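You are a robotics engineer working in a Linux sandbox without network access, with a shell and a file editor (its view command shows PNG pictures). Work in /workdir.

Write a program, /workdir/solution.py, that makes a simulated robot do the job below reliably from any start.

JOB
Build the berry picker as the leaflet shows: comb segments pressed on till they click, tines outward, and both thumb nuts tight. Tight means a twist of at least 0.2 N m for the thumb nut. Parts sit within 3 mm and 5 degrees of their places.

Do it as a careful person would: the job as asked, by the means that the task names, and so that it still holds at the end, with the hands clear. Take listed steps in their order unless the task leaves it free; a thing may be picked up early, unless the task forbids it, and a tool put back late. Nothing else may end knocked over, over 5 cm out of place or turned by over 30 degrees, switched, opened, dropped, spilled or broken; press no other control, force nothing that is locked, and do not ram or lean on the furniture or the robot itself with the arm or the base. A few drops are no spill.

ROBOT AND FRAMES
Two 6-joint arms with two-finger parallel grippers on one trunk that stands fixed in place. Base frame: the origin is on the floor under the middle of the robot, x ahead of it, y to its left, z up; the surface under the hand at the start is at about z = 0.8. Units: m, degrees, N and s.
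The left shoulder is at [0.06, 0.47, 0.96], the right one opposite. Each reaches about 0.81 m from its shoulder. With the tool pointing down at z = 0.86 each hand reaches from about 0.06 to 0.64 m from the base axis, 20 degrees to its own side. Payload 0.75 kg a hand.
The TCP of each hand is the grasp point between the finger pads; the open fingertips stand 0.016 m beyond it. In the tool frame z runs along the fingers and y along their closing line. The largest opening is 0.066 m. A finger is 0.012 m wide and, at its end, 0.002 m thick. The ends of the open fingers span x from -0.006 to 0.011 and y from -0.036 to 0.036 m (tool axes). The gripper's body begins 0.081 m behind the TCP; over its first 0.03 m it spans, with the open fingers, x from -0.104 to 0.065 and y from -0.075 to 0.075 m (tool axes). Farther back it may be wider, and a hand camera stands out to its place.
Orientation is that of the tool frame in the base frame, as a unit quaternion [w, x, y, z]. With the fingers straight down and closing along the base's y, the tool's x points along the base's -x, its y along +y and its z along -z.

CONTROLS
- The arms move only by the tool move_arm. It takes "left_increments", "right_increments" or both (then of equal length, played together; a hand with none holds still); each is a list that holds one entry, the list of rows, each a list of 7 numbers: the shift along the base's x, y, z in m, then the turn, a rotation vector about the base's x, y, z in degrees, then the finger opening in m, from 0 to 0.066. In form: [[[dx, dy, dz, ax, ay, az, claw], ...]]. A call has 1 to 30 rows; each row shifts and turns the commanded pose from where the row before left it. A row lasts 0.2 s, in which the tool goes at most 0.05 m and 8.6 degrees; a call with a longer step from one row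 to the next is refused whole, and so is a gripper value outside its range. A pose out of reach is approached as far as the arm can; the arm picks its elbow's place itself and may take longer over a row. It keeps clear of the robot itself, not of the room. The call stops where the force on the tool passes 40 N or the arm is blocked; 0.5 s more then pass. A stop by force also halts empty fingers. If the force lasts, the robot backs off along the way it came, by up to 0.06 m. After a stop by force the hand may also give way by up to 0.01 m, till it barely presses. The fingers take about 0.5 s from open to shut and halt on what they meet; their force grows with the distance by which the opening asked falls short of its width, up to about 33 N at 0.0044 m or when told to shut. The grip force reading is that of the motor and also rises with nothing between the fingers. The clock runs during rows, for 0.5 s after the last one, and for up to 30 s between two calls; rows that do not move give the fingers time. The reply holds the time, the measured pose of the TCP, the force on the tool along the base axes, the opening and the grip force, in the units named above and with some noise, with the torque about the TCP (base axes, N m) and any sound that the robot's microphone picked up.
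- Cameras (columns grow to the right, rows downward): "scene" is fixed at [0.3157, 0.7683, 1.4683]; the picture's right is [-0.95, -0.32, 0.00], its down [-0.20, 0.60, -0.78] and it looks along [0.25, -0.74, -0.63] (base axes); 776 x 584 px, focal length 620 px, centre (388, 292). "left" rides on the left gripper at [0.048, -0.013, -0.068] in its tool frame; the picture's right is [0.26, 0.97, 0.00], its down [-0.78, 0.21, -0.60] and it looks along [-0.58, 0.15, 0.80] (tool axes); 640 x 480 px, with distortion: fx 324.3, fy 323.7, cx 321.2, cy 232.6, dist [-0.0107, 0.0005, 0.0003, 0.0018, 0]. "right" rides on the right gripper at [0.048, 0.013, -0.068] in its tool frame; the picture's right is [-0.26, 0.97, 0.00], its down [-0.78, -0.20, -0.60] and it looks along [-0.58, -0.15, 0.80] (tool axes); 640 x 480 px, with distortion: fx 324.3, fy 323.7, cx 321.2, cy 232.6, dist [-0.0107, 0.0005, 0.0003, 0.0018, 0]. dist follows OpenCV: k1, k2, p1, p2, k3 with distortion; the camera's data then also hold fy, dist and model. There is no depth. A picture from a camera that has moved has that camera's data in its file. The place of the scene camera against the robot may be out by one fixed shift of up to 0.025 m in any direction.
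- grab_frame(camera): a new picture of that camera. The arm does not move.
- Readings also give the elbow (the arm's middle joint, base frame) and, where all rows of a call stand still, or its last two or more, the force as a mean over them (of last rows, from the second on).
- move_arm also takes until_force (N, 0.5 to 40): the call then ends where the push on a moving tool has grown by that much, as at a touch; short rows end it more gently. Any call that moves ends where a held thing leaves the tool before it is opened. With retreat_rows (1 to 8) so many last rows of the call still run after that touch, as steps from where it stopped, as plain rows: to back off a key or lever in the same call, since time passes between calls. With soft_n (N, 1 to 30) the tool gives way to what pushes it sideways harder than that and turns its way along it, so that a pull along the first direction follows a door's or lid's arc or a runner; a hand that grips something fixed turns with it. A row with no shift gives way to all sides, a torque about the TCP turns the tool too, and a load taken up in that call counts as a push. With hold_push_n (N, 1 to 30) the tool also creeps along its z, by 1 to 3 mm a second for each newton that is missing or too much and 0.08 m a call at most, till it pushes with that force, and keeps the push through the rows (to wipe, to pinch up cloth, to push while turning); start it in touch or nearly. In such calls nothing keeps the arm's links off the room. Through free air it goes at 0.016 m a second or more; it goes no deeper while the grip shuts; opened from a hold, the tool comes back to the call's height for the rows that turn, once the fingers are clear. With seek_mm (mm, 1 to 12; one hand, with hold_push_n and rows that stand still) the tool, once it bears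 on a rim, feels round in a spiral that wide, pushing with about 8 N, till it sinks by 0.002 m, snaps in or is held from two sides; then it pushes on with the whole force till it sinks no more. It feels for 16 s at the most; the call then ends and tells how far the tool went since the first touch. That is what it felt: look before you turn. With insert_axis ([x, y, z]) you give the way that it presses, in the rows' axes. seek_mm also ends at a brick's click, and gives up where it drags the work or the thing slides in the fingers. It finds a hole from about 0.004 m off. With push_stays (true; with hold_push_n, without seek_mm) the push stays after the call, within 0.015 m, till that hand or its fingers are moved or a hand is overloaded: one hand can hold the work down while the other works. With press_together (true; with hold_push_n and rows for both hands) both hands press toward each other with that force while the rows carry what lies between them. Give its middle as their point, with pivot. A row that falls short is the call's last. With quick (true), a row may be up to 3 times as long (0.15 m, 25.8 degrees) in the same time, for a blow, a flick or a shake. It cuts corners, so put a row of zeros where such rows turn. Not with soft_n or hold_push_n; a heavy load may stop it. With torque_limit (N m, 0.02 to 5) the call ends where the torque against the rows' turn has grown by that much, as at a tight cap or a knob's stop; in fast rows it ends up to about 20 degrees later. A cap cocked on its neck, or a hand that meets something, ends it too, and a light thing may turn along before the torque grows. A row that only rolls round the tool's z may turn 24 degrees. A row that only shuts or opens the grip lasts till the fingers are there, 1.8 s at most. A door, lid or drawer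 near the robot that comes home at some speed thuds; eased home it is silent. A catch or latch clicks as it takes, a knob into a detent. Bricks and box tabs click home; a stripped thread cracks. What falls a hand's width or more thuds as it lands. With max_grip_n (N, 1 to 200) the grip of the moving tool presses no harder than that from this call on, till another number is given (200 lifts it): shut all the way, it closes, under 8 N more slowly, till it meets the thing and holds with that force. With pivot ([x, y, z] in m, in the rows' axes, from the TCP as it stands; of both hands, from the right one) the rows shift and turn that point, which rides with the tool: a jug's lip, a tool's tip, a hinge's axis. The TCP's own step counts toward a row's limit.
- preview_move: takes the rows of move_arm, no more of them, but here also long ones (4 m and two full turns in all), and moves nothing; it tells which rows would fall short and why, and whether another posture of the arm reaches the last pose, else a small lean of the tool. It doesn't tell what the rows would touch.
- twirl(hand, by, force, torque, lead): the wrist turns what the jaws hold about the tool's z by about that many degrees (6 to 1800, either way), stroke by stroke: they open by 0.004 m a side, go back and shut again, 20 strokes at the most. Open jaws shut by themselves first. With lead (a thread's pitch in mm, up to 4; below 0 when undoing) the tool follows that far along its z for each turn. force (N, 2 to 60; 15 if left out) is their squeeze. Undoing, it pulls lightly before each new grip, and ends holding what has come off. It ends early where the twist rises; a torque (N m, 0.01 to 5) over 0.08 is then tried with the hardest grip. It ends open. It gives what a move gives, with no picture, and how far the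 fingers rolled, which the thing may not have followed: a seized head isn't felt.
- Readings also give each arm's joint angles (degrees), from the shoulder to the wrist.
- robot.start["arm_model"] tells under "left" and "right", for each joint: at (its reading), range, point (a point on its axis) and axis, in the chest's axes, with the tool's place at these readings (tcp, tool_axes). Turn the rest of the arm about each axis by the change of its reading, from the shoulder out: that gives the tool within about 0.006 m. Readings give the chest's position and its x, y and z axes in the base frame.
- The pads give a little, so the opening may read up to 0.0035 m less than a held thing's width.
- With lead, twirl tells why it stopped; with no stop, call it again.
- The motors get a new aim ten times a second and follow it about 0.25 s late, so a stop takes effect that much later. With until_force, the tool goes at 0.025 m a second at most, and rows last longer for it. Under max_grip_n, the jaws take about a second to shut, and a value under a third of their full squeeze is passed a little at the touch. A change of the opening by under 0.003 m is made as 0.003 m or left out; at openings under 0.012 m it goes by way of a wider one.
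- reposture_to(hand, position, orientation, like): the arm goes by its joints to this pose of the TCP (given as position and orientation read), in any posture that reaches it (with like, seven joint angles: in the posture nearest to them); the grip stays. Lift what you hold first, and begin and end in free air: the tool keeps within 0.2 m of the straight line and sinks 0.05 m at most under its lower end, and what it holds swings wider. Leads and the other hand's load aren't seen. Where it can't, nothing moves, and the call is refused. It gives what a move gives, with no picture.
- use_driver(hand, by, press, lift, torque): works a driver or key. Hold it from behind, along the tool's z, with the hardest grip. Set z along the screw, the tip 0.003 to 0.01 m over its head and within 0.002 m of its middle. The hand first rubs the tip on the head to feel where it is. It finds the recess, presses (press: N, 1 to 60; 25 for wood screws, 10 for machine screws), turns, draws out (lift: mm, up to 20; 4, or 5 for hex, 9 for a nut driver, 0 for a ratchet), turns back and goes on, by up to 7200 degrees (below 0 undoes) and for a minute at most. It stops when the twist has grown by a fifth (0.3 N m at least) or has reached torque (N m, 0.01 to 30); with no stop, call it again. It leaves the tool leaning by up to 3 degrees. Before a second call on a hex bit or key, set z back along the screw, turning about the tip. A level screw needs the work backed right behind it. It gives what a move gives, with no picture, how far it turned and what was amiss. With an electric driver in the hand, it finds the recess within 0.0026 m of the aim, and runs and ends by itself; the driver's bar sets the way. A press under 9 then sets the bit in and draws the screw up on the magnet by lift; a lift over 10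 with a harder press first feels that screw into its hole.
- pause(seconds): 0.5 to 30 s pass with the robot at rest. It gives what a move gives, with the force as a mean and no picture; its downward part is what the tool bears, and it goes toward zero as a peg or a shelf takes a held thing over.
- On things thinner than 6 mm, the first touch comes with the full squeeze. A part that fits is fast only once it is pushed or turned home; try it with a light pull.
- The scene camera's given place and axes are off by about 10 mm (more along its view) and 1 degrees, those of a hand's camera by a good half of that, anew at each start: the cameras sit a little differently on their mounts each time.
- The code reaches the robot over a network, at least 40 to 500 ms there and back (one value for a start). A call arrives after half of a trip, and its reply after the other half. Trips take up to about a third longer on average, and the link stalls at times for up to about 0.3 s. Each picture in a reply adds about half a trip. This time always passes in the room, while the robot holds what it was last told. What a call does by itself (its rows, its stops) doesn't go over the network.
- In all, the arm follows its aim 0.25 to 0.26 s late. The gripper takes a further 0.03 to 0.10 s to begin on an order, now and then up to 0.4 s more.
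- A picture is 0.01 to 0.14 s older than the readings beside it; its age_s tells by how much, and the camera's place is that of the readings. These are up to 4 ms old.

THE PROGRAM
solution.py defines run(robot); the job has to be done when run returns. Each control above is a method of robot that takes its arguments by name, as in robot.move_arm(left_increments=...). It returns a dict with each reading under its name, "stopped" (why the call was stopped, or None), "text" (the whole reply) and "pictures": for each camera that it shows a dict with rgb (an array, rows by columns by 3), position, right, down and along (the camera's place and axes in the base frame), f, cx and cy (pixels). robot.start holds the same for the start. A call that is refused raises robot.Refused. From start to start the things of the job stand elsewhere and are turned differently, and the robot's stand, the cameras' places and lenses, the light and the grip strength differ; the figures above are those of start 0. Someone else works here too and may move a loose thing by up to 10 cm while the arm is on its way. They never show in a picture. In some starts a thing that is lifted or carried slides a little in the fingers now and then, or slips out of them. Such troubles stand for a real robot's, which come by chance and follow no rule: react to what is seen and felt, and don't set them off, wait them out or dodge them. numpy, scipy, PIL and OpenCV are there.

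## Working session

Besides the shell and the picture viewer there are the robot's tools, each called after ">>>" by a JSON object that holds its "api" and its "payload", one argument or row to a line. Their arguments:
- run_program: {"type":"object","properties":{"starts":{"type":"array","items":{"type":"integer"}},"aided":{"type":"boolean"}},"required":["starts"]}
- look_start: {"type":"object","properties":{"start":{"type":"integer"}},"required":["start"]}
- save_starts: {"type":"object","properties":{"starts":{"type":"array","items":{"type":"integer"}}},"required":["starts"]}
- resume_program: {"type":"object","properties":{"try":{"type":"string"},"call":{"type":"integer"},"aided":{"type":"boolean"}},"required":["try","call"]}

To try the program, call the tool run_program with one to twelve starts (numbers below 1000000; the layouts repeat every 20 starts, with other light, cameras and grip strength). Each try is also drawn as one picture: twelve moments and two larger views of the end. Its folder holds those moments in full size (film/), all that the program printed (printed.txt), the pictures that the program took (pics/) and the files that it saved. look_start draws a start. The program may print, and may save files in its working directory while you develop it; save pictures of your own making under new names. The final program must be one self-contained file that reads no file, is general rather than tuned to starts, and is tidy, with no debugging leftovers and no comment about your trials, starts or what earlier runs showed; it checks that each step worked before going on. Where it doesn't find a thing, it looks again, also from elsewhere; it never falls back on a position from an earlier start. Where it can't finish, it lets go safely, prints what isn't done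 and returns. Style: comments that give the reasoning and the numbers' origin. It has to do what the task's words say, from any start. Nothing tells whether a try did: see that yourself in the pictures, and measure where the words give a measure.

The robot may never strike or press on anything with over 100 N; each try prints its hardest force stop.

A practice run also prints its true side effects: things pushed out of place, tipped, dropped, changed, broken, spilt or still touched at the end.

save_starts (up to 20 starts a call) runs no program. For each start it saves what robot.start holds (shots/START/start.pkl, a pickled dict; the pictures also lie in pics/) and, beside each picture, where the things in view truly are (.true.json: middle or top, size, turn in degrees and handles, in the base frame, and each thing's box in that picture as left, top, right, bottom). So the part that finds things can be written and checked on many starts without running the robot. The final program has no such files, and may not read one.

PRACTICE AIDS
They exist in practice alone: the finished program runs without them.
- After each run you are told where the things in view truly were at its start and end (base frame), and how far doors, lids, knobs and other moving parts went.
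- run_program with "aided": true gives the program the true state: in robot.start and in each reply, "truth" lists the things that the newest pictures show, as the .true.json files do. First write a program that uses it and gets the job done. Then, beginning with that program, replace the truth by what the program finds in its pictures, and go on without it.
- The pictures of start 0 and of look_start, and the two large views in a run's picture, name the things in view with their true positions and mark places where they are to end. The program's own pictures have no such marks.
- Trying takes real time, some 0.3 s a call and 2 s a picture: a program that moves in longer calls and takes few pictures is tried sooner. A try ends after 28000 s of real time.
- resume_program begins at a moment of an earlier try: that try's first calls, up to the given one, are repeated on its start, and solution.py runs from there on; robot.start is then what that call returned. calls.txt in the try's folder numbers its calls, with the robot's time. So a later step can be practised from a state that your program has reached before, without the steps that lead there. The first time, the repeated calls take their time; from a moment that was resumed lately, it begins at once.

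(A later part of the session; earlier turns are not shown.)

```bash
cd /workdir && cat src/h_act.py
```

```text
# ---------------------------------------------------------------------------
# Handling: picking, putting down, building in and tightening.
# ---------------------------------------------------------------------------
RAMP, HOVER = 17 * MM, 5 * MM       # above an entry: where the slide down begins, and its last halt
# A nut slides onto its rod till it is 6 mm above the plate; the thread is M6.
NUT_TRAVEL, NUT_PITCH = 6 * MM, 1 * MM
NUT_LIFT = 1.5 * MM                 # keeps the leaning fingertips off the plate
NUT_PUSH = 3                        # N, so that the thread catches and the floor stays put
# N m: a twist that stands out from the joints' friction, the 0.2 asked for with a margin for
# that friction, and about the most that the pads pass on before they slip.
SEATING_TWIST, TIGHT_TWIST, FULL_TWIST = 0.14, 0.26, 0.32


class Handler(Bench):
    def squeeze(self, arm, opening):
        arm.grip = min(round(opening, 3), OPEN)
        arm.send([arm.aim] * 2)

    def has_hold(self, arm, grasp):
        """The pads give, so the opening reads up to 3.5 mm less than the part's width."""
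        return -4 * MM < arm.gap - grasp.width < 2 * MM

    def take_hold(self, part, carry):
        """Looks at a part from two heights, comes down on it and shuts the fingers."""
        arm, grasp = carry.arm, carry.grasp
        tool = carry.start @ grasp.T
        in_part = inv(part.T) @ tool
        arm.grip = OPEN
        self.go(arm, raised(arm, arm.joints_for(tool), tool[2, 3] + 55 * MM))
        self.sight_loose(arm, arm.photo(), part, 4.0)
        arm.grip = grasp.opening
        arm.line(arm.ramp(part.T @ in_part, TIP)(20 * MM), shift=10 * MM, rest=2)
        tool = self.sight_loose(arm, arm.photo(), part, 1.5) @ in_part
        ramp = arm.ramp(tool, TIP)
        arm.poise(ramp, 20 * MM)
        arm.step_down(ramp, 8 * MM)
        say('   hover', between(ramp(8 * MM), arm.tool) / SC)
        arm.adapt(ramp(8 * MM))
        arm.step_down(ramp, 0)
        say('   at part', between(ramp(0), arm.tool) / SC)
        if arm.tool[2, 3] - tool[2, 3] > 4 * MM:
            raise Missing(part, 'is not met by the fingers as it should be')
        if part.kind == 'gate' and rest_of(part).quarters:
            arm.push(2, TIP)    # its edge is only 4 mm high, so the tips feel for the board
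        self.squeeze(arm, 0.0)
        say('   gap', arm.gap, grasp.width)
        if not self.has_hold(arm, grasp):
            self.squeeze(arm, max(grasp.opening, arm.gap + 8 * MM))
            raise Missing(part, 'is not between the fingers')
        # The pads have drawn the part into their middle and turned it square to them.
        pads = pose(apply(inv(grasp.T), grasp.point))
        slid = between(pads, inv(arm.tool) @ tool @ pads) * (1, 0, 1, 0, 1, 0)
        arm.load, arm.carry, arm.pressed = part, carry, False
        arm.hold = arm.taken = nudge(pads, slid) @ inv(grasp.T @ pads)

    def lift(self, arm, rise):
        """Straight up; a held part that is on the picker comes clear of all its pegs."""
        if arm.load and room(arm.load.shape, arm.tool @ arm.hold, [self.floor, *self.built()]) < 10 * MM:
            clear = (SEATS[arm.load.kind][0][2] + WAYS_IN[arm.load.kind][0][1]) * MM
            rise = max(rise, clear - apply(arm.tool @ arm.hold, arm.load.shape.hull)[:, 2].min())
        if rise > 0:
            arm.line(shifted(arm.tool, Z * rise), shift=6 * MM, rest=2)

    def pick(self, part, carry):
        say('carry', part.kind, carry.arm.name, round(carry.cost, 1), 'lean', carry.grasp.lean, carry.start[:3, 3], carry.end[:3, 3])
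        self.take_hold(part, carry)
        self.lift(carry.arm, STOPOVER_RISE)
        self.sight_load(carry.arm, carry.arm.photo())

    def let_go(self, arm):
        self.squeeze(arm, arm.gap + 11 * MM)
        arm.line(shifted(arm.tool, Z * 40 * MM), shift=8 * MM)

    def drag(self, arm, way):
        """Slides what the fingers grip over the board, bearing on it lightly.
        Returns the shift and turn that the hand has made."""
        before = arm.tool
        arm.line(shifted(before, way - Z * 3 * MM), shift=6 * MM, rest=2)
        arm.relax()
        say('   DRAG', way / MM, (arm.tool[:3, 3] - before[:3, 3]) / MM)
        return flat(*arm.tool[:2, 3], 0, yaw_of(arm.tool @ inv(before))) @ flat(*-before[:2, 3], 0)

    def touch(self, arm, tool, corner):
        """Sets the shut fingertips down on something."""
        self.squeeze(arm, 0.0)
        ramp = arm.ramp(tool, corner)
        arm.poise(ramp, RAMP)
        arm.ease_down(ramp, RAMP, -2 * MM)

    def draw_out(self, part):
        """A low part that no hand can grip where it lies is drawn into the open by the fingertips."""
        others = self.besides(part, self.board)
        spot = apply(part.T, min(grasps_of(part.kind), key=lambda grasp: grasp.price).point)
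        spot[2] = part.shape.heights(part.T, spot[None])[0]

        def cost(way):
            end = Station(part.kind, shifted(part.T, way), self.besides(part))
            carry = plan_carry(self.arms, end, end)
            least = min(room(part.shape, T, others) for T in glide(part.T, end.T))
            over_edge = (np.abs(apply(inv(self.board.T), spot + way)) > self.board.shape.high - 30 * MM)[:2].any()
            return (carry.cost if carry else 30) + 50 * np.linalg.norm(way) + 40 * (soft(least, 1 * MM, -3 * MM) + over_edge)
        way = min((rot(Z * angle) @ X * self.chance.uniform(0.03, 0.09) for angle in np.arange(0, 360, 15) * DEG), key=cost)
        arm, tool, corner = plan_touch(self.arms, [spot, spot + way / 2, spot + way], others)
        say('DRAW OUT', part.kind, arm.name, spot / MM, way / MM)
        arm.grip = 0.02
        self.go(arm, arm.joints_for(shifted(tool, Z * STOPOVER_RISE)))
        self.touch(arm, tool, corner)
        arm.push(5, corner)
        arm.bear_along(arm.joints_for(glide(arm.tool, shifted(arm.tool, way), 5 * MM)), 5, corner)
        arm.relax()
        self.lift(arm, 40 * MM)
        self.find_again(part)

    def check_reach(self, arm, tool):
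        """A part that has turned in the fingers may call for a pose that the plan did not foresee."""
        q = arm.joints_for(tool)
        too_near = arm_room(arm, q, round(arm.gap, 3), self.besides()) < -3 * MM
        if too_near or q[2] < ELBOW_LEAST - 6 * DEG or q[4] > PITCH_MOST:
            raise Trouble('the %s sits too crooked in the fingers' % arm.load.kind)

    def put_down(self, arm, T, anyhow=False):
        """Sets the held part down at T. With anyhow it lets go also where the part is borne too
        early, and leaves it to be examined."""
        part = arm.load
        self.check_reach(arm, T @ inv(arm.hold))
        self.go(arm, arm.joints_for(shifted(T @ inv(arm.hold), Z * STOPOVER_RISE)))
        self.sight_load(arm, arm.photo())
        tool = T @ inv(arm.hold)
        self.check_reach(arm, tool)
        ramp = arm.ramp(tool, TIP)
        arm.poise(ramp, RAMP)
        arm.ease_down(ramp, RAMP, -3 * MM)
        say('   put down', between(tool, arm.tool) / SC)
        if arm.tool[2, 3] - tool[2, 3] > 6 * MM and not anyhow:
            raise Trouble('the %s meets something before it is down' % part.kind)
        arm.relax()
        reached = arm.tool @ arm.hold
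        part.T = pose(np.r_[reached[:2, 3], T[2, 3]], rot(Z * yaw_of(reached @ inv(T))) @ T[:3, :3])
        part.lost, arm.load = anyhow, None
        self.let_go(arm)

    def set_aside(self, arm):
        """Puts the held part on whatever free spot suits the way it sits in the fingers."""
        for rest in rests_of(arm.load.kind):
            spots, prices = free_spots(rest, self.board.T, self.besides() + self.spaces())
            spots = (spots[:, None] @ twins(arm.load.kind)[:None if rest.quarters else 1]).reshape(-1, 4, 4)
            tools = spots @ inv(arm.hold)
            costs = (strain(arm, tools, 85 * DEG) + 5 * np.repeat(prices, len(spots) // max(len(prices), 1))
                     + 3 * np.linalg.norm(tools[:, :3, 3] - arm.tool[:3, 3], axis=1) + self.chance.random(len(spots)))
            for i in np.argsort(costs)[:min(np.isfinite(costs).sum(), 500)]:
                if arm_room(arm, arm.joints_for(tools[i]), round(arm.gap + 12 * MM, 3), self.besides()) > 0:
                    return self.put_down(arm, spots[i], anyhow=True)
        raise Trouble('there is no place to put the %s down' % arm.load.kind)

    def gauge(self, arm, seat, sure=False):
        """Looks at the held part and the floor in one picture, so that the arm's errors drop out.
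        Returns the tool's pose that brings the part to its seat. Down among its like a part may not
        stand out, so it has to be seen only if sure is set."""
        picture = arm.photo()
        if not self.sight_load(arm, picture) and sure:
            raise Trouble('the %s is not to be seen in the fingers' % arm.load.kind)
        return self.sight_floor(arm, picture) @ seat @ inv(arm.hold)

    def holds_fast(self, arm):
        """Tries a comb with a light pull. One that is on its studs takes the floor along, and is set down again."""
        low = arm.tool
        arm.relax()
        arm.line(shifted(low, Z * 18 * MM), shift=6 * MM, rest=2)
        picture, shape, A = arm.photo(), self.assembly(), adjoint(arm.carry.seat)
        stays, follows = (self.sight(arm, picture, shape, T, doubt, [self.floor, *self.built()]).score for T, doubt in (
            (self.floor.T, lying_doubt(self.floor.T, 3, 1.5)),
            (arm.tool @ inv(low) @ self.floor.T, A @ spread(2, (1.5, 5, 1.5)) @ A.T)))
        say('   TUG stays %.2f follows %.2f' % (stays, follows))
        if follows > max(stays, FAIR_FIT):
            arm.line(low, shift=4 * MM, rest=2)
            return True
        return False

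    def press_for_click(self, arm, point):
        """Presses ever harder, as a push fit takes up to 25 N; tells whether it has clicked."""
        for force in range(12, 29, 4):
            if arm.clicked or not arm.push(force, point):
                break
            say('   push', force, apply(arm.tool, point) / MM, arm.reply[arm.name + '_wrist_force'], brief(arm.reply))
        return arm.clicked

    def press_on_top(self, comb):
        """For a comb that is on its studs but has not clicked: fingers that hold it by its ends may
        catch on its neighbour, so the shut fingers press on its top."""
        short = 5 * MM      # where a comb stops before it clicks
        top = apply(comb.T, Z * (comb.shape.high[2] + short))
        arm, tool, corner = plan_touch(self.arms, [top], self.besides(comb))
        on_floor, arm.grip, arm.clicked = inv(self.floor.T) @ tool, OPEN, False
        self.go(arm, arm.joints_for(shifted(tool, Z * STOPOVER_RISE)))
        tool = self.sight_floor(arm, arm.photo()) @ on_floor
        self.touch(arm, tool, corner)
        comb.fast = self.press_for_click(arm, corner) or apply(arm.tool - tool, corner)[2] < 1.5 * MM - short
        say('   ON TOP', arm.name, comb.fast, apply(arm.tool - tool, corner) / MM)
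        arm.relax()
        self.lift(arm, 40 * MM)
        if not comb.fast:
            raise Trouble('the comb does not click')

    def press_home(self, arm, seat, seated):
        """Takes a part that is threaded on all the way down; tells whether it has got there."""
        kind, point = arm.load.kind, apply(arm.hold, arm.carry.grasp.point)
        if kind == 'comb':
            if not (self.press_for_click(arm, point) or self.holds_fast(arm)):
                raise Trouble('the comb has missed its studs')
            return True
        above = arm.tool[2, 3] - seated[2, 3]
        if kind != 'nut':
            arm.ease_down(arm.ramp(shifted(seated, Z * above), TIP), 0, -above - 4 * MM)
        say('   seat', (arm.tool[:3, 3] - seated[:3, 3]) / MM, arm.reply[arm.name + '_wrist_force'], brief(arm.reply))
        if kind != 'gate':
            arm.push(5, point)
        off = apply(arm.tool - self.gauge(arm, seat), point)
        say('   SEATED', kind, off / MM)
        return off[2] < 3.5 * MM + NUT_TRAVEL * (kind == 'nut')

    def thread(self, arm, seat, seated, stage):
        """Brings the held part's holes over their pegs and a few mm down onto them, at its last
        stage all the way. seated is the tool's pose for the seat; its latest figure is returned."""
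        kind = arm.load.kind
        entry, points = (np.array(figures) * MM for figures in ENTRIES[kind][stage])
        # Combs stand 1 mm apart, so each comes down aslant from its free side.
        neighbours = [p.seat[:2, 3] for p in self.built() if p.kind == kind == 'comb']
        drift = self.floor.T[:2, :2] @ unit(seat[:2, 3] - np.mean(neighbours, 0)) / 4 if neighbours else (0, 0)

        def ramp():
            middle = apply(arm.hold, points.mean(0))
            return arm.ramp(shifted(seated, Z * entry + offset), middle, drift, 0 if stage else 0.03 * DEG)

        def miss(height):
            return apply(arm.tool @ arm.hold, points) - apply(ramp()(height) @ arm.hold, points)

        # A comb that has missed is soon askew in the fingers, and is better taken anew.
        for attempt in range(3 if kind == 'comb' else 6):
            # After two misses the aim spirals outward; the pegs' tips guide a hole from 1.5 mm off.
            offset = rot(Z * 2.4 * attempt) @ X * 0.7 * MM * np.sqrt(max(attempt - 1, 0))
            for loop in range(4):
                self.check_reach(arm, seated)
                arm.poise(ramp(), RAMP)
                arm.step_down(ramp(), HOVER)
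                arm.adapt(ramp()(HOVER))
                say('   hover', miss(HOVER).mean(0) / MM, rotvec(arm.tool @ inv(ramp()(HOVER))) / DEG)
                if loop and miss(HOVER)[:, 2].mean() > 8 * MM:
                    raise Trouble('the %s is held up on its way in' % kind)
                seated = self.gauge(arm, seat)
                off = miss(HOVER)
                say('   miss', (off / MM).round(1).tolist())
                if np.linalg.norm(off[:, :2], axis=1).max() < 1.3 * MM and -2.5 * MM < off[:, 2].min() < 8 * MM:
                    break
            arm.step_down(ramp(), 0)
            arm.ease_down(ramp(), 0, -6 * MM)
            arm.pressed = True
            for force in (6, 9) if kind == 'comb' else (3,):     # a comb's holes are a close fit
                if miss(0)[:, 2].mean() > -3.5 * MM:
                    arm.push(force, apply(arm.hold, points.mean(0)))
            say('   ENTRY', kind, attempt, 'loops', loop + 1, 'sunk', (-miss(0) / MM).round(1).tolist(), arm.reply[arm.name + '_wrist_force'], brief(arm.reply))
            # On the pegs' tips a part sinks by about 1 mm; once it is on them, by 4 mm or more.
            *aside, height = miss(0).mean(0)
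            is_on = height < -2.5 * MM
            if kind == 'comb':
                is_on = arm.clicked or (is_on and np.hypot(*aside) < 2.5 * MM) or self.holds_fast(arm)
            elif is_on:
                # The hand also sinks when the part turns in the fingers, which only a picture tells.
                seated = self.gauge(arm, seat)
                say('   CHECK', (-miss(0) / MM).round(1).tolist())
                is_on = miss(0)[:, 2].max() < -1.8 * MM and miss(0)[:, 2].mean() < -3 * MM
            if is_on and (stage + 1 < len(ENTRIES[kind]) or self.press_home(arm, seat, seated)):
                return seated
        raise Trouble('the %s does not go on' % kind)

    def build_in(self, arm, place):
        """Brings the held part to its place on the floor and presses it home."""
        kind, seat = arm.load.kind, arm.carry.seat
        twin, arm.clicked = inv(place) @ seat, False
        self.check_reach(arm, self.floor.T @ seat @ inv(arm.hold))
        self.go(arm, arm.joints_for(way_in(kind, self.floor.T @ place, twin @ inv(arm.hold))[0]))
        seated = self.gauge(arm, seat, sure=True)
        if len(WAYS_IN[kind]) > 1:
            self.check_reach(arm, seated)
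            way = way_in(kind, seated @ arm.hold @ inv(twin), twin @ inv(arm.hold))
            arm.anchor(arm.aim_for(arm.joints_for(way[0]), np.zeros(6)))
            for T in way:
                arm.line(T, shift=6 * MM, turn=4 * DEG, rest=2)
                say('   way in', between(T, arm.tool) / SC, arm.reply[arm.name + '_wrist_force'])
        for stage in range(len(ENTRIES[kind])):
            seated = self.thread(arm, seat, seated, stage)
        if kind != 'gate':
            arm.relax()

    def inspect(self, arm, part):
        """Checks that a part which the hand has let go of sits within 3 mm and 5 degrees of its seat."""
        # From between the fingers the gate is seen edge on, so it is looked at from the front.
        picture = part.kind == 'gate' and self.look_aslant(arm, 0.16, 45, 62, apply(part.T, Z * 0.04)) or arm.photo()
        guess = arm.expect(picture.q, self.sight_floor(arm, picture) @ part.seat)
        if part.kind == 'comb':     # its click tells
            return
        others = self.in_the_way(arm, picture, part.shape, guess, [part])
        play = spread((0.7, 2.0 if part.kind == 'gate' else 0.7, 0.7), 0.7)
        home, off = (fit(picture, part.shape, guess, doubt, others) for doubt in (play, spread((1.5, 1.5, 5), 3)))
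        way = between(guess, off.T)
        say('   INSPECT', part.kind, '%.2f %.2f n%d' % (home.score, off.score, home.count), between(guess, home.T) / SC, way / SC)
        far = np.linalg.norm(apply(off.T - guess, part.shape.middle)) > 3 * MM or np.linalg.norm(way[3:]) > 5 * DEG
        if max(home.score, off.score) < FAIR_FIT or (far and off.score > home.score + 0.2):
            part.seat, part.T = None, nudge(part.T, way)
            raise Missing(part, 'does not sit in its place')

    def tighten(self, nut):
        """Runs a nut down its rod in long strokes, then pulls it tight in a short one."""
        seat = pose(np.r_[nut.seat[:2, 3], SEATS['nut'][0][2] * MM])
        plan = plan_strokes(self.arms, self.floor.T @ shifted(seat, Z * NUT_LIFT), self.besides(nut))
        if plan is None:
            raise Trouble('no hand can turn the nut')
        arm, grasp, first, last = plan
        say('strokes', arm.name, grasp.lean, first / DEG, last / DEG)
        point, floor, began = apply(inv(grasp.T), grasp.point), self.floor.T, self.floor.T
        short = (first + last) / 2 + np.linspace(17.5, -17.5, 8) * DEG
        angle = short[0]

        def path(end, rise=0.0):
            """Joint angles for a swing from the present angle. The hand follows the nut only half
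            of its way down, so that it ends well clear of the plate."""
            nonlocal angle
            height = NUT_LIFT + (nut.seat[2, 3] - seat[2, 3]) / 2 + rise
            angles, angle = np.linspace(angle, end, int(abs(end - angle) / (7.5 * DEG)) + 2)[1:], end
            return arm.joints_for(np.array([floor @ seat @ flat(0, 0, height, a) @ grasp.T for a in angles]))

        def turn_to(end, push):
            """Returns the twist about the rod. It is taken from the moment about the tool's own
            axis, as the last joint has the least friction."""
            qs = path(end)
            if not arm.bear_along(qs, push, point):
                raise Trouble('the hand was stopped at the nut')
            axis = arm.chain(arm.q)[:3, 2]
            say('      turn %.0f tool %.2f up %.2f' % (end / DEG, arm.reply[arm.name + '_moment'] @ axis / axis[2], arm.reply[arm.name + '_moment'][2]), arm.gap, arm.reply[arm.name + '_wrist_force'], between(arm.tool_at(qs[-1]), arm.tool) / SC)
            return arm.reply[arm.name + '_moment'] @ axis / axis[2]

        def stroke(angles, enough):
            """Grips, turns through the angles till the twist is enough, and lets go. Returns the twist."""
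            nonlocal floor
            arm.follow(path(angles[0], 1 * MM), rest=0)
            arm.anchor(arm.aims_along(path(angle))[0])
            floor = self.sight_floor(arm, arm.photo())
            nut_report(self, arm)
            if abs(between(began, floor)[5]) > 8 * DEG:
                raise Missing(self.floor, 'has turned with the nut')
            arm.grip = 0.0
            arm.follow(path(angle), rest=0)
            if not self.has_hold(arm, grasp):
                raise Trouble('the fingers missed the nut')
            peak = 0.0
            for end in angles[1:]:
                nut.turns += (angle - end) / (2 * np.pi)
                peak = max(peak, turn_to(end, NUT_PUSH) - idle)
                if peak > enough:
                    break
            say('   STROKE total %.2f peak %.2f' % (nut.turns, peak), arm.reply[arm.name + '_gripper_force'], brief(arm.reply))
            nut.seat = shifted(seat, Z * max(NUT_TRAVEL - nut.turns * NUT_PITCH, 0))
            arm.relax()
            self.squeeze(arm, NUT_OPENING)
            return peak

        arm.grip = NUT_OPENING
        self.go(arm, path(angle, 35 * MM)[0])
        floor = self.sight_floor(arm, arm.photo())
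        arm.line(arm.tool_at(path(angle, 4 * MM)[0]), shift=8 * MM, rest=0)
        arm.anchor(arm.aims_along(path(angle))[0])
        idle = np.mean([turn_to(end, 0) for end in short[1:7]][1:])     # what the open hand reads
        twist, pulls = 0.0, 0
        while nut.turns < 9 and pulls < 5:
            if twist > SEATING_TWIST:
                twist = stroke(short, FULL_TWIST)
                pulls += twist > SEATING_TWIST
                if twist > TIGHT_TWIST:
                    nut.fast = True
                    print('The thumb nut is tight, at about %.2f N m.' % twist)
                    nut_report(self, arm)
                    return self.lift(arm, 40 * MM)
            else:
                # For the last two turns the twist is read every 20 degrees.
                pieces = 1 if nut.turns < 4 else round((first - last) / (20 * DEG))
                twist = stroke(np.linspace(first, last, pieces + 1), SEATING_TWIST)
        raise Trouble('the nut does not get tight')

    def gate_offset(self, gate):
        """How far the gate hangs off the middle, as seen from the front, under the handle plate."""
        target = apply(gate.T, Z * 30 * MM)
        arm, eye = self.arm_for(target), self.floor.T[:3, :3] @ (-0.13, 0, 0.1)
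        picture = self.look(arm, target, eye + self.chance.uniform(-0.01, 0.01, 3))
        if not picture:
            raise Trouble('no hand can look at the gate')
        guess = arm.expect(picture.q, self.sight_floor(arm, picture) @ gate.seat)
        found = fit(picture, SHAPES['flap'], guess, spread((1.2, 2, 0.1), (0.2, 1, 0.3)))
        note('GATE', found, between(guess, found.T))
        report(self)
        if found.score < GOOD_FIT:
            raise Trouble('the gate is not to be made out')
        return between(guess, found.T)[1]

    def centre_gate(self, gate):
        """The gate has over 3 mm of play either way along its axle, and creeps while the nuts are turned.
        A corner of the shut fingertips then pushes the axle's end back into its notch."""
        for attempt in range(4):
            offset = self.gate_offset(gate)
            if abs(offset) < 1.8 * MM:
                gate.fast = True
                return print('The gate hangs %.1f mm off the middle.' % abs(offset / MM))
            out = Y * np.sign(offset)
            end = apply(gate.seat, (Z * 48.5 + out * (67 - 0.5 * attempt)) * MM)
            turn = rot(-X * out[1] * 45 * DEG) @ rot(-Z * out[1] * 90 * DEG) @ DOWN
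            corner = TIP - X * 5 * MM
            home = pose(end - turn @ corner, turn)
            arm = min(self.arms, key=lambda arm: strain(arm, self.floor.T @ home))
            beside, arm.grip = shifted(home, out * 12 * MM), OPEN
            self.go(arm, arm.joints_for(self.floor.T @ shifted(beside, out * 20 * MM + Z * 40 * MM)))
            floor = self.sight_floor(arm, arm.photo())
            self.squeeze(arm, 0.0)
            ramp = arm.ramp(floor @ beside, corner)
            arm.poise(ramp, RAMP)
            arm.step_down(ramp, 0)
            say('   BESIDE', arm.name, apply(inv(floor) @ arm.tool, corner) / MM)
            arm.line(floor @ home, shift=3 * MM, rest=2)
            say('   FLUSH', apply(inv(floor) @ arm.tool, corner) / MM, arm.reply[arm.name + '_wrist_force'])
            arm.line(floor @ beside, shift=5 * MM)
            self.lift(arm, 50 * MM)
        raise Trouble('the gate hangs off the middle')
```

```bash
cd /workdir && cat src/i_job.py src/y_head.txt src/z_run.py; cat w/t63.py
```

```text
# ---------------------------------------------------------------------------
# The job: the leaflet's steps, each tried till it has worked.
# ---------------------------------------------------------------------------
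# Where the floor suits both arms best (base frame), and from how far off that makes no odds.
HANDY, NEAR_ENOUGH = np.array([0.385, -0.035, 0.8]), 0.055
ATTEMPTS = 9
STOPOVER_COST = 2.5


class Builder(Handler):
    rack_drawn = False

    def handy_place(self):
        """Where the floor is to be slid, if it lies at the edge of the arms' reach."""
        way = apply(self.arms[0].footing(), HANDY) * (1, 1, 0)
        return pose(unit(way) * np.clip(np.linalg.norm(way) - NEAR_ENOUGH, 0, 0.1))

    def spaces(self):
        """The room that the picker takes up: where it is, and on the way that it has yet to slide."""
        way = glide(self.floor.T, self.handy_place(), 40 * MM, np.pi) if self.free_seats('bar') else []
        return [Part('space', T) for T in (self.floor.T, *way)]

    def intruders(self):
        return [p for p in self.loose() if room(p.shape, p.T, self.spaces()) < 4 * MM]

    def blockers(self, kind, seat):
        way = [self.floor.T @ seat, *way_in(kind, self.floor.T @ seat)]
        return [p for p in self.loose() if min(room(SHAPES[kind], T, [p]) for T in way) < 4 * MM]

    def station(self, part):
        return Station(part.kind, part.T, self.besides(part))

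    def shift(self, part, carry):
        self.pick(part, carry)
        self.put_down(carry.arm, carry.end)

    def tidy(self, kind, seat):
        """Rights what has fallen over, and moves away what lies where the picker needs room.
        Parts of the kind that comes next may stay there, unless they block each other's way."""
        for _ in range(12):
            blocking = self.blockers(kind, seat)
            may_stay = [p for p in self.loose(kind) if p not in blocking or [p] == blocking]
            plans = itertools.chain(
                ((p, plan_righting(self.arms, self.station(p), self.board.T, self.spaces()))
                 for p in self.loose() if rest_of(p).quarters),
                ((p, plan_stopover(self.arms, self.station(p), None, self.board.T, self.spaces())[1])
                 for p in blocking + self.intruders() if p not in may_stay))
            plan = next((plan for plan in plans if plan[1]), None)
            if plan is None:
                return
            say('TIDY')
            self.shift(*plan)

    def plan_step(self, kind, seat):
        """The handiest part for a seat, its next carry, and whether that ends at the seat."""
        parts = [p for p in self.loose(kind) if kind == 'gate' or not rest_of(p).quarters]
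        best, plan = np.inf, None
        for group in (self.blockers(kind, seat), self.intruders(), parts):
            for part in [p for p in parts if p in group]:
                start, rest = self.station(part), rest_of(part)
                turn = LAID_FLAT if rest.quarters else np.eye(4)
                end = Station(kind, self.floor.T @ seat @ turn, start.parts, way_in(kind, self.floor.T @ seat, turn))
                carry = plan_carry(self.arms, start, end, best)
                if carry:
                    best, plan = carry.cost, (part, carry, True)
                if best > STOPOVER_COST and not (kind == 'gate' and carry):     # the gate stands on a narrow edge
                    cost, carry = plan_stopover(self.arms, start, end, self.board.T, self.spaces(),
                                                best - STOPOVER_COST, rest)
                    if carry:
                        best, plan = cost + STOPOVER_COST, (part, carry, False)
            if plan:
                break
        return plan

    def draw_rack_nearer(self):
        """The back may stand out of reach; then its rack is drawn in by the gate, which stands in
        front of it. Just once and by 35 mm, as nothing may end 5 cm out of place."""
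        gates = [p for p in self.loose('gate') if room(p.shape, p.T, [q for q in self.parts if q.kind == 'rack']) < 0]
        carry = gates and not self.rack_drawn and plan_carry(self.arms, self.station(gates[0]), self.station(gates[0]))
        if not carry:
            return False
        arm = carry.arm
        self.take_hold(gates[0], carry)
        self.rack_drawn, arm.load, at = True, None, gates[0].T[:3, 3]
        moved = self.drag(arm, unit((apply(arm.footing(), arm.shoulder) - at) * (1, 1, 0)) * 35 * MM)
        for part in self.parts:
            if part.kind in ('rack', 'back', 'gate') and np.linalg.norm(part.T[:3, 3] - at) < 0.08:
                part.T = moved @ part.T
        self.let_go(arm)
        return True

    def seat_load(self, arm, seat):
        """Builds the held part in. While the hand has the floor by it, that is slid nearer."""
        self.build_in(arm, seat)
        way = self.handy_place()[:3, 3] - self.floor.T[:3, 3]
        slide = self.free_seats('bar') and np.linalg.norm(way) > 20 * MM and not self.intruders()
        part, arm.load = arm.load, None
        part.fast = part.kind == 'comb' and arm.clicked
        part.seat = shifted(seat, Z * NUT_TRAVEL * (part.kind == 'nut'))
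        part.T = self.floor.T @ part.seat
        if slide:
            self.move_floor(self.drag(arm, way) @ self.floor.T)
        self.let_go(arm)
        self.inspect(arm, part)

    def fill_seat(self, kind, seat):
        """Builds in the handiest part of a kind, by way of a free spot if need be."""
        for _ in range(5):
            for arm in self.arms:
                if arm.load:
                    return self.seat_load(arm, seat)
            if not self.loose(kind):
                self.survey()
            self.tidy(kind, seat)
            plan = self.plan_step(kind, seat)
            if plan is None:
                low = [p for p in self.loose(kind) if apply(p.T, p.shape.hull)[:, 2].max() < 45 * MM]
                if low:
                    self.draw_out(low[0])
                elif not (kind == 'back' and self.loose(kind) and self.draw_rack_nearer()):
                    raise Trouble('no %s can be brought to its place' % kind)
                continue
            part, carry, direct = plan
            if not direct:
                self.shift(part, carry)
                continue
            carry.seat = inv(self.floor.T) @ carry.end
            if kind == 'lid':
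                # The plate will hide the picker from the hand's camera, so the empty hand looks first.
                carry.arm.grip = OPEN
                self.go(carry.arm, carry.arm.joints_for(way_in(kind, carry.end, carry.grasp.T)[0]))
                self.sight_floor(carry.arm, carry.arm.photo())
            self.pick(part, carry)
        raise Trouble('the %s gets no nearer to its place' % kind)

    def withdraw(self):
        """Takes the hands straight up from the work."""
        for arm in self.arms:
            if not arm.load and arm.grip < 0.01:
                self.squeeze(arm, arm.gap + 12 * MM)
            self.lift(arm, min(0.04, 0.15 - arm.tool[2, 3]))

    def empty_hands(self):
        for arm in self.arms:
            if arm.load:
                self.set_aside(arm)

    def recover(self, attempt):
        """Clears up after a mishap and finds what is lost; every third time it takes stock anew.
        If merely the floor has moved, the held part stays in the hand."""
        self.withdraw()
        keep = attempt == 1 and self.floor.lost
        if self.floor.lost:
            self.find_floor_again()
        if not keep:
            self.empty_hands()
        for part in [p for p in self.parts if p.lost]:
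            self.find_again(part)
        if attempt % 3 == 0:
            self.parts = [p for p in self.parts if p not in self.loose()]
            self.survey()

    def persist(self, done, step, *arguments):
        """Tries a step till it is done, each time in other postures if there are any."""
        for arm in self.arms:
            arm.shunned = []
        for attempt in range(ATTEMPTS):
            try:
                if attempt:
                    self.recover(attempt)
                if not done():
                    step(*arguments)
                return
            except Trouble as trouble:
                print('Trying again:', trouble)
                for arm in self.arms:
                    arm.shunned.append(arm.q)
                on_trouble(self)
        raise Trouble('a step has gone wrong %d times' % ATTEMPTS)

    def build(self):
        fasten = dict(comb=self.press_on_top, nut=self.tighten)
        for kind in SEATS:
            for seat in self.free_seats(kind):
                count = len(self.built())
                self.persist(lambda: len(self.built()) > count, self.fill_seat, kind, seat)
                print('In its place:', NAMES[kind])
                report(self); checkpoint(self, kind)
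                for part in self.built():
                    if part.kind in fasten and not part.fast:
                        self.persist(lambda: part.fast, fasten[part.kind], part)
                        report(self); checkpoint(self, 'fast')
        gate = next(p for p in self.built() if p.kind == 'gate')
        self.persist(lambda: gate.fast, self.centre_gate, gate)
        self.robot.pause(seconds=30)    # the gate goes on swinging for a while

    def undone(self):
        doubts = dict(comb='has not clicked', nut='is not tight', gate='may hang off the middle')
        return (['%d x %s not built in' % (len(self.free_seats(kind)), NAMES[kind]) for kind in SEATS if self.free_seats(kind)]
                + ['a %s %s' % (NAMES[p.kind], doubts[p.kind]) for p in self.built() if p.kind in doubts and not p.fast])

    def lower_and_release(self, arm):
        """The last resort: down till something bears the held part, so that it does not fall."""
        for _ in range(30):
            height = arm.tool[2, 3]
            arm.line(shifted(arm.tool, -Z * 12 * MM), shift=4 * MM, rest=2)
            if height - arm.tool[2, 3] < 3 * MM:
                break
        arm.load.T, arm.load = arm.tool @ arm.hold, None
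        self.let_go(arm)

    def hands_clear(self):
        """Puts down what is still held, and takes both hands away from the work."""
        for attempt in range(4):
            try:
                self.withdraw()
                for arm in self.arms:
                    if arm.load:
                        (self.set_aside if attempt < 2 else self.lower_and_release)(arm)
                for arm in self.arms:
                    self.travel(arm, arm.park)
                return
            except Trouble as trouble:
                print('While clearing the hands:', trouble)
"""Builds the berry picker in the leaflet's order: six comb segments, the clamp bar, both sides,
the back, the gate, the handle plate (called lid here) and two thumb nuts.

The holes leave a millimetre or less of play, while the arms are read wrong by several. So all is
measured with the hands' own cameras, by fitting models of the parts' edges to their pictures:
first the floor from all round, which tells each arm's errors, then the loose parts, and before
each fitting the held part together with the floor, so that the remaining errors drop out.
Each step is checked by sight, by sound or by twist, and is tried again if it has not worked.
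"""


def run(robot):
    builder = Builder(robot)
    try:
        builder.get_ready()
        builder.build()
    except Exception as error:      # whatever it is, the hands have to let go safely
        print('Giving up:', error)
    builder.hands_clear()
    undone = builder.undone()
    print('Not done: ' + '; '.join(undone) if undone else 'The berry picker is built.')
from dry import *
class D2(Dry):
    def travel(s,arm,q):
        way=plan_way(arm,q,s.besides())
        if way is None: s.log.append('NOWAY')
        elif arm.load:
            P=np.array([apply(arm.tool_at(x)@arm.hold,arm.load.shape.middle*(arm.load.kind!='comb')) for x in [arm.q]+way]); s.edge.append((arm.load.kind,round((P[:,0].min()+.19)/MM),round((P[0,0]+.19)/MM),round((P[-1,0]+.19)/MM),round(P[:,2].max()/MM)))
        arm.q=q
for i in map(int,sys.argv[1].split(',')):
    b=dry(i);b.__class__=D2;b.edge=[]
    for kind in SEATS:
        for seat in b.free_seats(kind):
            try: b.fill_seat(kind,seat)
            except Trouble as e:
                b.log.append('!!%s!!'%e)
                for a in b.arms: a.load=None
    print(i,b.lifts,' '.join(b.log),'\n     ',[e for e in b.edge if e[1]<65],flush=True)
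```

```bash
cd /workdir && cat src/g_bench.py
```

```text
# ---------------------------------------------------------------------------
# What is where: keeping track of the parts in the hands' pictures.
# ---------------------------------------------------------------------------
# Shares of edge points met. A part in its place gives 0.45 to 0.8, in deep shade down to 0.3;
# a wrong place gives 0.2, seldom more.
GOOD_FIT, FAIR_FIT = 0.45, 0.28
SEARCH_FIT = 0.37       # the best of many wrong places scores higher than a single one
STOCK = dict({kind: len(seats) for kind, seats in SEATS.items()}, board=1)
# Where each hand looks straight down, on its own side of the floor: together they see all of the board twice.
SURVEY = np.array([(0.1, 0.18, 0), (-0.1, 0.12, 0), (-0.08, 0.32, 0), (0.08, 0.3, 0)])
EVERYWHERE = (0, 0), (0.3, 0.52)    # middle and half size of the board, with a margin


class Bench:
    def __init__(self, robot):
        self.robot = robot
        self.arms = [Arm(robot, 'left'), Arm(robot, 'right')]
        self.floor, self.board = Part('floor', np.eye(4)), None
        self.parts = [self.floor]
        self.floor_seen = self.floor.T
        self.chance = np.random.default_rng(0)
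        for arm in self.arms:   # till the floor is found, the work frame is where both hands reach well
            arm.base = pose((-0.45, 0, -0.81))

    def besides(self, *parts):
        return [p for p in self.parts if p not in parts and all(p is not arm.load for arm in self.arms)]

    def built(self):
        return [p for p in self.parts if p.seat is not None]

    def loose(self, *kinds):
        return [p for p in self.besides() if p.kind in (kinds or SEATS) and p.seat is None]

    def free_seats(self, kind):
        return [pose(np.array(seat) * MM) for seat in SEATS[kind][sum(p.kind == kind for p in self.built()):]]

    def lacking(self, kind):
        return STOCK[kind] - sum(p.kind == kind for p in self.parts)

    def assembly(self):
        """The floor with all that is built on it, as one shape."""
        shape = Shape()
        shape.add(self.floor.shape, np.eye(4))
        for part in self.built():
            shape.add(part.shape, part.seat)
        return shape.done()

    def move_floor(self, T):
        self.floor.T = flat(*T[:2, 3], 0, yaw_of(T))
        for part in self.built():
            part.T = self.floor.T @ part.seat

    def in_the_way(self, arm, picture, shape, T, leave_out):
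        """The things that may hide some of a shape at T (camera's axes), as fit wants them."""
        back = inv(arm.tool_at(picture.q) @ arm.lens())
        things = [(p.shape, back @ p.T) for p in self.besides(*leave_out) if p.kind not in ('board', 'surroundings')]
        if arm.load and arm.load not in leave_out:
            things.append((arm.load.shape, inv(arm.lens()) @ arm.hold))
        middle = apply(T, shape.middle)

        def may_hide(other, U):
            at = apply(U, other.middle)
            share = np.clip(at @ middle / (middle @ middle), 0, 1)
            return np.linalg.norm(at - share * middle) < other.span + share * shape.span
        return [thing for thing in things if may_hide(*thing)]

    def sight(self, arm, picture, shape, T, doubt, leave_out):
        """Fits a shape that is expected at T. Adds to the fit its pose in the work frame: as this
        arm sees it from here (seen), and with the camera's share of the difference taken off (true)."""
        guess, both = arm.expect(picture.q, T), doubt + arm.doubt_of(picture.q, T)
        found = fit(picture, shape, guess, both, self.in_the_way(arm, picture, shape, guess, leave_out))
        step = between(guess, found.T)
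        found.seen, found.true = nudge(T, step), nudge(T, doubt @ np.linalg.solve(both, step))
        return found

    def sight_floor(self, arm, picture):
        """Follows the floor, which lies loose, with what is built on it. Returns its pose as this
        arm sees it from here; if it is all but hidden, as it was last seen."""
        shape, built, fits = self.assembly(), self.built(), []
        for shift in (1.5, 6):
            doubt = spread((shift, shift, 0.01), (0.01, 0.01, shift / 2))
            fits.append(self.sight(arm, picture, shape, self.floor.T, doubt, [self.floor, *built]))
            note('floor', fits[-1], between(self.floor.T, fits[-1].seen))
            if fits[-1].score > GOOD_FIT:
                break
        found = fits[-1] if fits[-1].score > fits[0].score + 0.08 else fits[0]
        # A wide search that comes back to the same place vouches for a poor score.
        agreed = np.linalg.norm(fits[0].T[:3, 3] - fits[-1].T[:3, 3]) < 1 * MM
        if found.score > FAIR_FIT - 0.05 * agreed and found.firm >= 40:
            self.floor_seen = found.seen
            self.move_floor(found.true)
        elif found.firm >= 100:
            raise Missing(self.floor)
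        return self.floor_seen

    def sight_loose(self, arm, picture, part, doubt):
        """Follows a part that lies about, give or take doubt in mm and degrees.
        Returns its pose as this arm sees it."""
        found = self.sight(arm, picture, part.shape, part.T, lying_doubt(part.T, doubt, doubt), [part])
        note(part.kind, found, between(part.T, found.seen))
        if found.score < FAIR_FIT:
            raise Missing(part)
        part.T = found.true
        return found.seen

    def sight_load(self, arm, picture):
        """Checks how the part sits between the fingers; tells whether it has been seen there.

        One camera tells little along its line of sight, so the hold found at the picking stands
        until the part has plainly slid down the pads or turned on them."""
        pads = pose(TIP - Z * 6 * MM)
        roll = 3.0 if arm.load.kind in ('gate', 'lid') else 0.3      # these two are held by round bars
        # The small parts are too light to turn on the pads by themselves.
        handicap = 0.03 if arm.load.kind in ('comb', 'nut') and not arm.pressed else 0.001

        def fit_at(hold, shift, turn):
            A = adjoint(inv(hold) @ pads)
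            doubt = A @ spread((shift, 0.15, shift), (roll, turn, 0.3)) @ A.T
            return fit(picture, arm.load.shape, inv(arm.lens()) @ hold, doubt, tries=2)

        kept, down = fit_at(arm.taken, 0.3, 0.4), -arm.tool[2, :3] * (1, 0, 1)
        others = [fit_at(shifted(arm.taken, down * way * MM), 1.2, 0.5) for way in range(-6, 22, 3)]
        others += [fit_at(pads @ pose(turn=rot(Y * angle * DEG)) @ inv(pads) @ arm.taken, 1.0, 2.5)
                   for angle in range(-45, 46, 5) if angle and handicap * abs(angle) < 0.4]
        for other in others:
            other.score *= min(other.count / max(kept.count, 1), 1)
            other.score -= handicap * abs(rotvec(arm.lens() @ other.T @ inv(arm.taken))[1]) / DEG
        slid = max(others, key=lambda other: other.score)
        note('held ' + arm.load.kind, kept, between(inv(arm.lens()) @ arm.taken, kept.T))
        if slid.score > max(kept.score + 0.1, 0.4):
            note('     SLID', slid, between(inv(arm.lens()) @ arm.taken, slid.T))
            arm.hold = arm.taken = arm.lens() @ slid.T
        elif kept.score > FAIR_FIT:
            arm.hold = arm.lens() @ kept.T
        return max(kept.score, slid.score) > FAIR_FIT

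    def go(self, arm, q):
        """Takes an arm to joint angles q round all that is known to stand about."""
        for other in self.arms:
            if other is not arm and np.abs(other.q - other.park).max() > 5 * DEG:
                self.travel(other, other.park)
        self.travel(arm, q)

    def travel(self, arm, q):
        arm.bias = np.zeros(6)
        way = plan_way(arm, q, self.besides())
        if way is None:
            raise Trouble('no free way for the %s arm' % arm.name)
        if not arm.follow(way, rest=2):
            raise Trouble('the %s arm was stopped on its way' % arm.name)

    def look(self, arm, target, offset, up=0.35):
        """A picture of a point from an offset to it, or from as near there as the arm reaches."""
        inward = unit((apply(arm.footing(), arm.shoulder) - target) * (1, 1, 0))
        for shift in (*np.arange(0, 0.21, 0.02), -0.05, -0.1):
            q = viewpoint(arm, target, target + offset + inward * shift, self.besides(), up)
            if q is not None:
                self.go(arm, q)
                return arm.photo()
        return None

    def look_aslant(self, arm, distance, heading, elevation, target=Z * 0.02):
        """heading counts in degrees from the arm's shoulder toward the robot's middle."""
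        inward = unit((apply(arm.footing(), arm.shoulder) - target) * (1, 1, 0))
        level = rot(Z * -arm.sign * heading * DEG) @ inward
        return self.look(arm, target, distance * (level * np.cos(elevation * DEG) + Z * np.sin(elevation * DEG)))

    def learn_fingers(self, arm, picture):
        """The fingers in a picture tell where the camera sits on the hand."""
        picture.free[:] = True
        guess, doubt = arm.expect(None, np.eye(4)), arm.doubt_of(None, np.eye(4))
        found = fit(picture, make_blades(picture.gap), guess, doubt)
        found = fit(picture, make_blades(picture.gap), found.T, doubt / 10 + ARM_NOISE)
        note('blades', found, between(guess, found.T))
        if found.score > 0.4:
            arm.learn(None, np.eye(4), found)
        arm.mask_fingers(picture)
        picture.camera = arm.tool_at(picture.q) @ arm.lens()

    def learn_floor(self, arm, picture):
        found = fit(picture, self.floor.shape, arm.expect(picture.q, self.floor.T), arm.doubt_of(picture.q, self.floor.T))
        note('learn floor', found, between(arm.expect(picture.q, self.floor.T), found.T))
        if found.score < GOOD_FIT or found.count < 150:
            return False
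        arm.learn(picture.q, self.floor.T, found)
        return True

    def find_floor(self, arm, picture):
        """Searches a picture for the floor, and ties the arm's work frame to it."""
        self.learn_fingers(arm, picture)
        fits = []
        for _, T in Overhead([picture], (0, 0), (0.35, 0.5)).search(self.floor.shape, 0, 4):
            for quarter in range(4):     # its outline is all but square; the pegs tell its front
                guess = inv(picture.camera) @ T @ flat(0, 0, 0, quarter * np.pi / 2)
                sight = unit(inv(guess)[:3, 3])
                doubt = spread(3, 3)
                doubt[:3, :3] += np.outer(sight, sight) * (15 * MM) ** 2
                found = fit(picture, self.floor.shape, guess, doubt)
                fits.append(fit(picture, self.floor.shape, found.T, doubt / 4))
        found = max(fits, key=lambda f: f.score * min(f.count, 300))
        say('   floor search', np.array([f.score for f in fits]), found.count)
        if found.score < GOOD_FIT or found.count < 150:
            return False
        T = picture.camera @ found.T
        arm.base = inv(flat(*T[:3, 3], yaw_of(T))) @ arm.base
        arm.learn(picture.q, np.eye(4), found)
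        return True

    def calibrate(self, arm):
        """Learns an arm's errors from views of the floor all round. Returns the pictures."""
        unlearnt = arm.base, arm.errors, arm.doubt
        for heading, aside in ((20, 0), (-30, 0), (50, 0), (0, 0.2), (0, -0.2), (10, 0)):
            (arm.base, arm.errors, arm.doubt), arm.sightings = unlearnt, []
            pictures, agreed = [self.look_aslant(arm, 0.32, heading, 58, Y * aside)], 0
            if not pictures[0] or not self.find_floor(arm, pictures[0]):
                continue
            for i, view in enumerate(((-10, 38), (-60, 42), (40, 38), (85, 45))):
                arm.grip = OPEN if i % 2 else 0.04
                picture = self.look_aslant(arm, 0.25, *view)
                if picture:
                    self.learn_fingers(arm, picture)
                    agreed += self.learn_floor(arm, picture)
                    pictures.append(picture)
                if i == 1 and not agreed:
                    break
            if agreed >= 2:
                return pictures
        raise Trouble('the floor of the picker is nowhere to be seen')

    def arm_for(self, target):
        """The nearer of the empty hands, opened so that it sees as much as it can."""
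        arm = min((arm for arm in self.arms if not arm.load),
                  key=lambda arm: np.linalg.norm(apply(arm.footing(), arm.shoulder) - target))
        arm.grip = OPEN
        return arm

    def look_down(self, target, arm=None):
        """A picture from above. No two are taken from quite the same place, so that a second
        look has other shadows and glare."""
        offset = Z * 0.34 + self.chance.uniform(-0.02, 0.02, 3)
        return self.look(arm or self.arm_for(target), target * (1, 1, 0), offset, up=0.1)

    def confirm(self, pictures, shape, T, leave_out=(), doubt=3.0):
        """Fits a guess in the three pictures that show it best. Returns its score and its pose."""
        def worth(picture):
            guess = inv(picture.camera) @ T
            others = self.in_the_way(picture.arm, picture, shape, guess, leave_out)
            return len(visible_edges(picture, shape, guess, others)[0]) * picture.camera[2, 3] / (guess[:3, 3] ** 2).sum()
        worths = np.array([worth(picture) for picture in pictures])
        views = [pictures[i] for i in np.argsort(-worths)[:3] if worths[i] > 0.4 * worths.max()]
        scores = []
        for picture, shift in [(p, doubt) for p in views[:1]] + [(p, 0.7) for p in views[::-1]]:
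            turn = shift * MM / max(shape.span, 0.06) / DEG
            found = self.sight(picture.arm, picture, shape, T, lying_doubt(T, shift, turn), leave_out)
            scores.append(found.score)
            T = found.true if found.score > FAIR_FIT else T
        return np.mean(scores[1:] or [0]), T

    def claim_edges(self, picture):
        """Marks the known parts' edges, so that a search does not take them for another part's."""
        for part in [self.floor, *self.built(), *self.loose()]:
            T = inv(picture.camera) @ part.T
            others = self.in_the_way(picture.arm, picture, part.shape, T, [part])
            for pixel, normal in zip(*visible_edges(picture, part.shape, T, others)[2:4]):
                ends = np.rint(pixel + np.outer((-3, 3), normal[::-1] * (1, -1))).astype(int).tolist()
                cv2.line(picture.claimed, *ends, 1, 3)

    def is_free(self, shape, T):
        return not any(overlap(shape, T, p.shape, p.T) for p in self.besides() if p.kind not in ('board', 'rack'))

    def guesses(self, overhead, kind, rest, height):
        """Where a thing may lie in a given way at about a given height, the likeliest first."""
        for likely, T in overhead.search(rest.shape, height, 40, 1 if rest.quarters else SYMMETRY[kind]):
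            T[2, 3] = 0
            if kind == 'board' or not self.board:
                poses = [T]
            elif kind in SLOTS and not rest.quarters and overhead.may_be_slot(T @ SLOTS[kind]):
                poses = [shifted(T, -Z * SLOTS[kind][2, 3])]
            else:
                poses = [T, resting(rest.shape, T, [self.board]), resting(rest.shape, T, self.besides())]
            for i, U in enumerate(poses):
                is_new = not any(np.allclose(U, other, atol=1 * MM) for other in poses[:i])
                if is_new and abs(U[2, 3] - height) < 10 * MM and self.is_free(rest.shape, U):
                    yield likely, U

    def finds_of(self, overhead, kind, fallen):
        """Places where a kind of thing seems to be, as (merit, kind, pose). It stands in a rack, on
        the board or on the table; if it may have fallen, it lies any way up, also on other things."""
        heights = [4] if kind in SLOTS else [0] if kind == 'board' else [0, -12]
        if fallen and kind != 'board':
            heights = [0, -12, 12] + [80] * (kind == 'nut')
        finds = []
        for rest, height in itertools.product(rests_of(kind)[:None if fallen else 1], heights):
            for likely, guess in itertools.islice(self.guesses(overhead, kind, rest, height * MM), self.lacking(kind) + 4):
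                score, T = self.confirm(overhead.pictures, SHAPES[kind], guess @ rest.T)
                if FAIR_FIT < score < GOOD_FIT:
                    again = self.confirm(overhead.pictures, SHAPES[kind], T, doubt=6.0)
                    score, T = again if again[0] > score + 0.05 else (score, T)
                if score > SEARCH_FIT and overhead.has_its_colour(kind, T):
                    oddness = 0.04 * bool(rest.quarters) + 0.08 * (guess[2, 3] > 7 * MM)
                    finds.append((score + likely / 2 - oddness, kind, T))
                    say('         cand', kind, '%.2f %.2f' % (score, likely), (T[:3, 3] / MM).round(), round(tilt_of(T) / DEG))
        return finds

    def discover(self, pictures, middle, half, fallen=True, hints=()):
        """Searches pictures for the things that are not accounted for; hints are (kind, pose) of
        places to try as well. A side and a back look much alike, so all kinds compete for each place."""
        overhead = Overhead(pictures, middle, half)
        for picture in pictures:
            self.claim_edges(picture)
        for kinds in (['board'], SEATS):
            finds = [(*find, False) for kind in filter(self.lacking, kinds) for find in self.finds_of(overhead, kind, fallen)]
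            for kind, guess in (hint for hint in hints if hint[0] in kinds):
                score, T = self.confirm(pictures, SHAPES[kind], guess, doubt=1.0)
                finds += [(score + 0.25, kind, T, True)] * bool(score > SEARCH_FIT and overhead.has_its_colour(kind, T))
            for merit, kind, T, hinted in sorted(finds, key=lambda find: -find[0]):
                if self.lacking(kind) and (hinted or self.is_free(SHAPES[kind], T)):
                    say('found', kind, '%.2f' % merit, (T[:3, 3] / MM).round(), round(yaw_of(T) / DEG), round(tilt_of(T) / DEG))
                    self.take_in(Part(kind, T))
                else: say('      no', kind, '%.2f' % merit, (T[:3, 3] / MM).round(), round(yaw_of(T) / DEG), round(tilt_of(T) / DEG))

    def take_in(self, part):
        self.parts.append(part)
        if part.kind == 'board':
            self.board, part.T = part, flat(*part.T[:2, 3], 0, wrap(2 * yaw_of(part.T)) / 2)
            self.parts.append(Part('surroundings', part.T))
        elif part.kind in SLOTS and 3 * MM < part.T[2, 3] < 7.5 * MM and tilt_of(part.T) < 10 * DEG:
            rack = Part('rack', part.T @ SLOTS[part.kind])
            self.parts = [p for p in self.parts
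                          if p.kind != 'rack' or np.linalg.norm(p.T[:3, 3] - rack.T[:3, 3]) > 0.03] + [rack]

    def get_ready(self):
        """Finds the floor, learns both arms' errors by it, and takes stock."""
        pictures = []
        for arm in self.arms:
            arm.anchor(arm.park)
        for arm in self.arms:
            arm.base = self.arms[0].footing()
            pictures += self.calibrate(arm)
            arm.grip = OPEN
            for target in SURVEY * (1, -arm.sign, 1):
                picture = self.look_down(target, arm)
                if picture:
                    self.learn_floor(arm, picture)
                    pictures.append(picture)
        for picture in pictures:
            picture.camera = picture.arm.tool_at(picture.q) @ picture.arm.lens()
        self.discover(pictures, *EVERYWHERE, fallen=False)
        for _ in range(2):
            if any(map(self.lacking, STOCK)):
                self.survey()
        if not self.board:
            raise Trouble('the board is nowhere to be seen')

    def search(self, pictures, middle, half, hints=()):
        """Like discover, but each find has to stand up to two looks from nearby and aslant,
        which also tell best which way up it lies."""
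        known, examined = list(self.parts), []
        for rounds_left in (2, 1, 0):
            self.parts = list(known)
            self.discover(pictures, middle, half, hints=hints)
            places = [apply(p.T, p.shape.middle) for p in self.loose() if p not in known]
            places = [at for at in places if all(np.linalg.norm(at - other) > 0.04 for other in examined)]
            if not (places and rounds_left):
                return
            examined += places
            pictures = pictures + [picture for at in places for picture in self.look_closely(at)]

    def look_closely(self, at):
        return list(filter(None, [self.look_aslant(self.arm_for(at), 0.19, heading, 52, at) for heading in (-50, 50)]))

    def look_over(self, targets):
        pictures = list(filter(None, map(self.look_down, targets)))
        if not pictures:
            raise Trouble('no hand can look there')
        return pictures

    def look_around(self, T):
        return self.look_over([T[:3, 3] + rot(Z * angle * DEG) @ X * 0.05 for angle in (60, 180, 300)])

    def survey(self):
        """Looks all over the board, checks the loose parts' places, and searches for what lacks."""
        pictures = self.look_over([target * (1, side, 1) + self.chance.uniform(-0.04, 0.04, 3)
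                                   for side in (1, -1) for target in SURVEY])
        for part in self.loose():
            score, part.T = self.confirm(pictures, part.shape, part.T, [part])
            if score < FAIR_FIT:
                self.parts.remove(part)
        self.search(pictures, *EVERYWHERE)

    def find_floor_again(self):
        pictures, shape = self.look_around(self.floor.T), self.assembly()
        guesses = [T for _, T in Overhead(pictures, self.floor.T[:2, 3], (0.26, 0.26)).search(shape, 0, 6)]
        score, T = max((self.confirm(pictures, shape, T, [self.floor, *self.built()]) for T in [self.floor.T, *guesses]),
                       key=lambda find: find[0])
        say('floor again', score, between(self.floor.T, T) / SC)
        if score < FAIR_FIT:
            raise Missing(self.floor)
        self.move_floor(T)
        self.floor.lost, self.floor_seen = False, self.floor.T

    def find_again(self, part):
        """Searches for a part round the place where it was, and then everywhere. It may also be
        there still, or have dropped into its seat."""
        self.parts.remove(part)
        hints = [(part.kind, T) for T in [part.T] + [self.floor.T @ seat for seat in self.free_seats(part.kind)[:1]]]
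        self.search(self.look_around(part.T), part.T[:2, 3], (0.22, 0.22), hints)
        if self.lacking(part.kind):
            self.survey()
```

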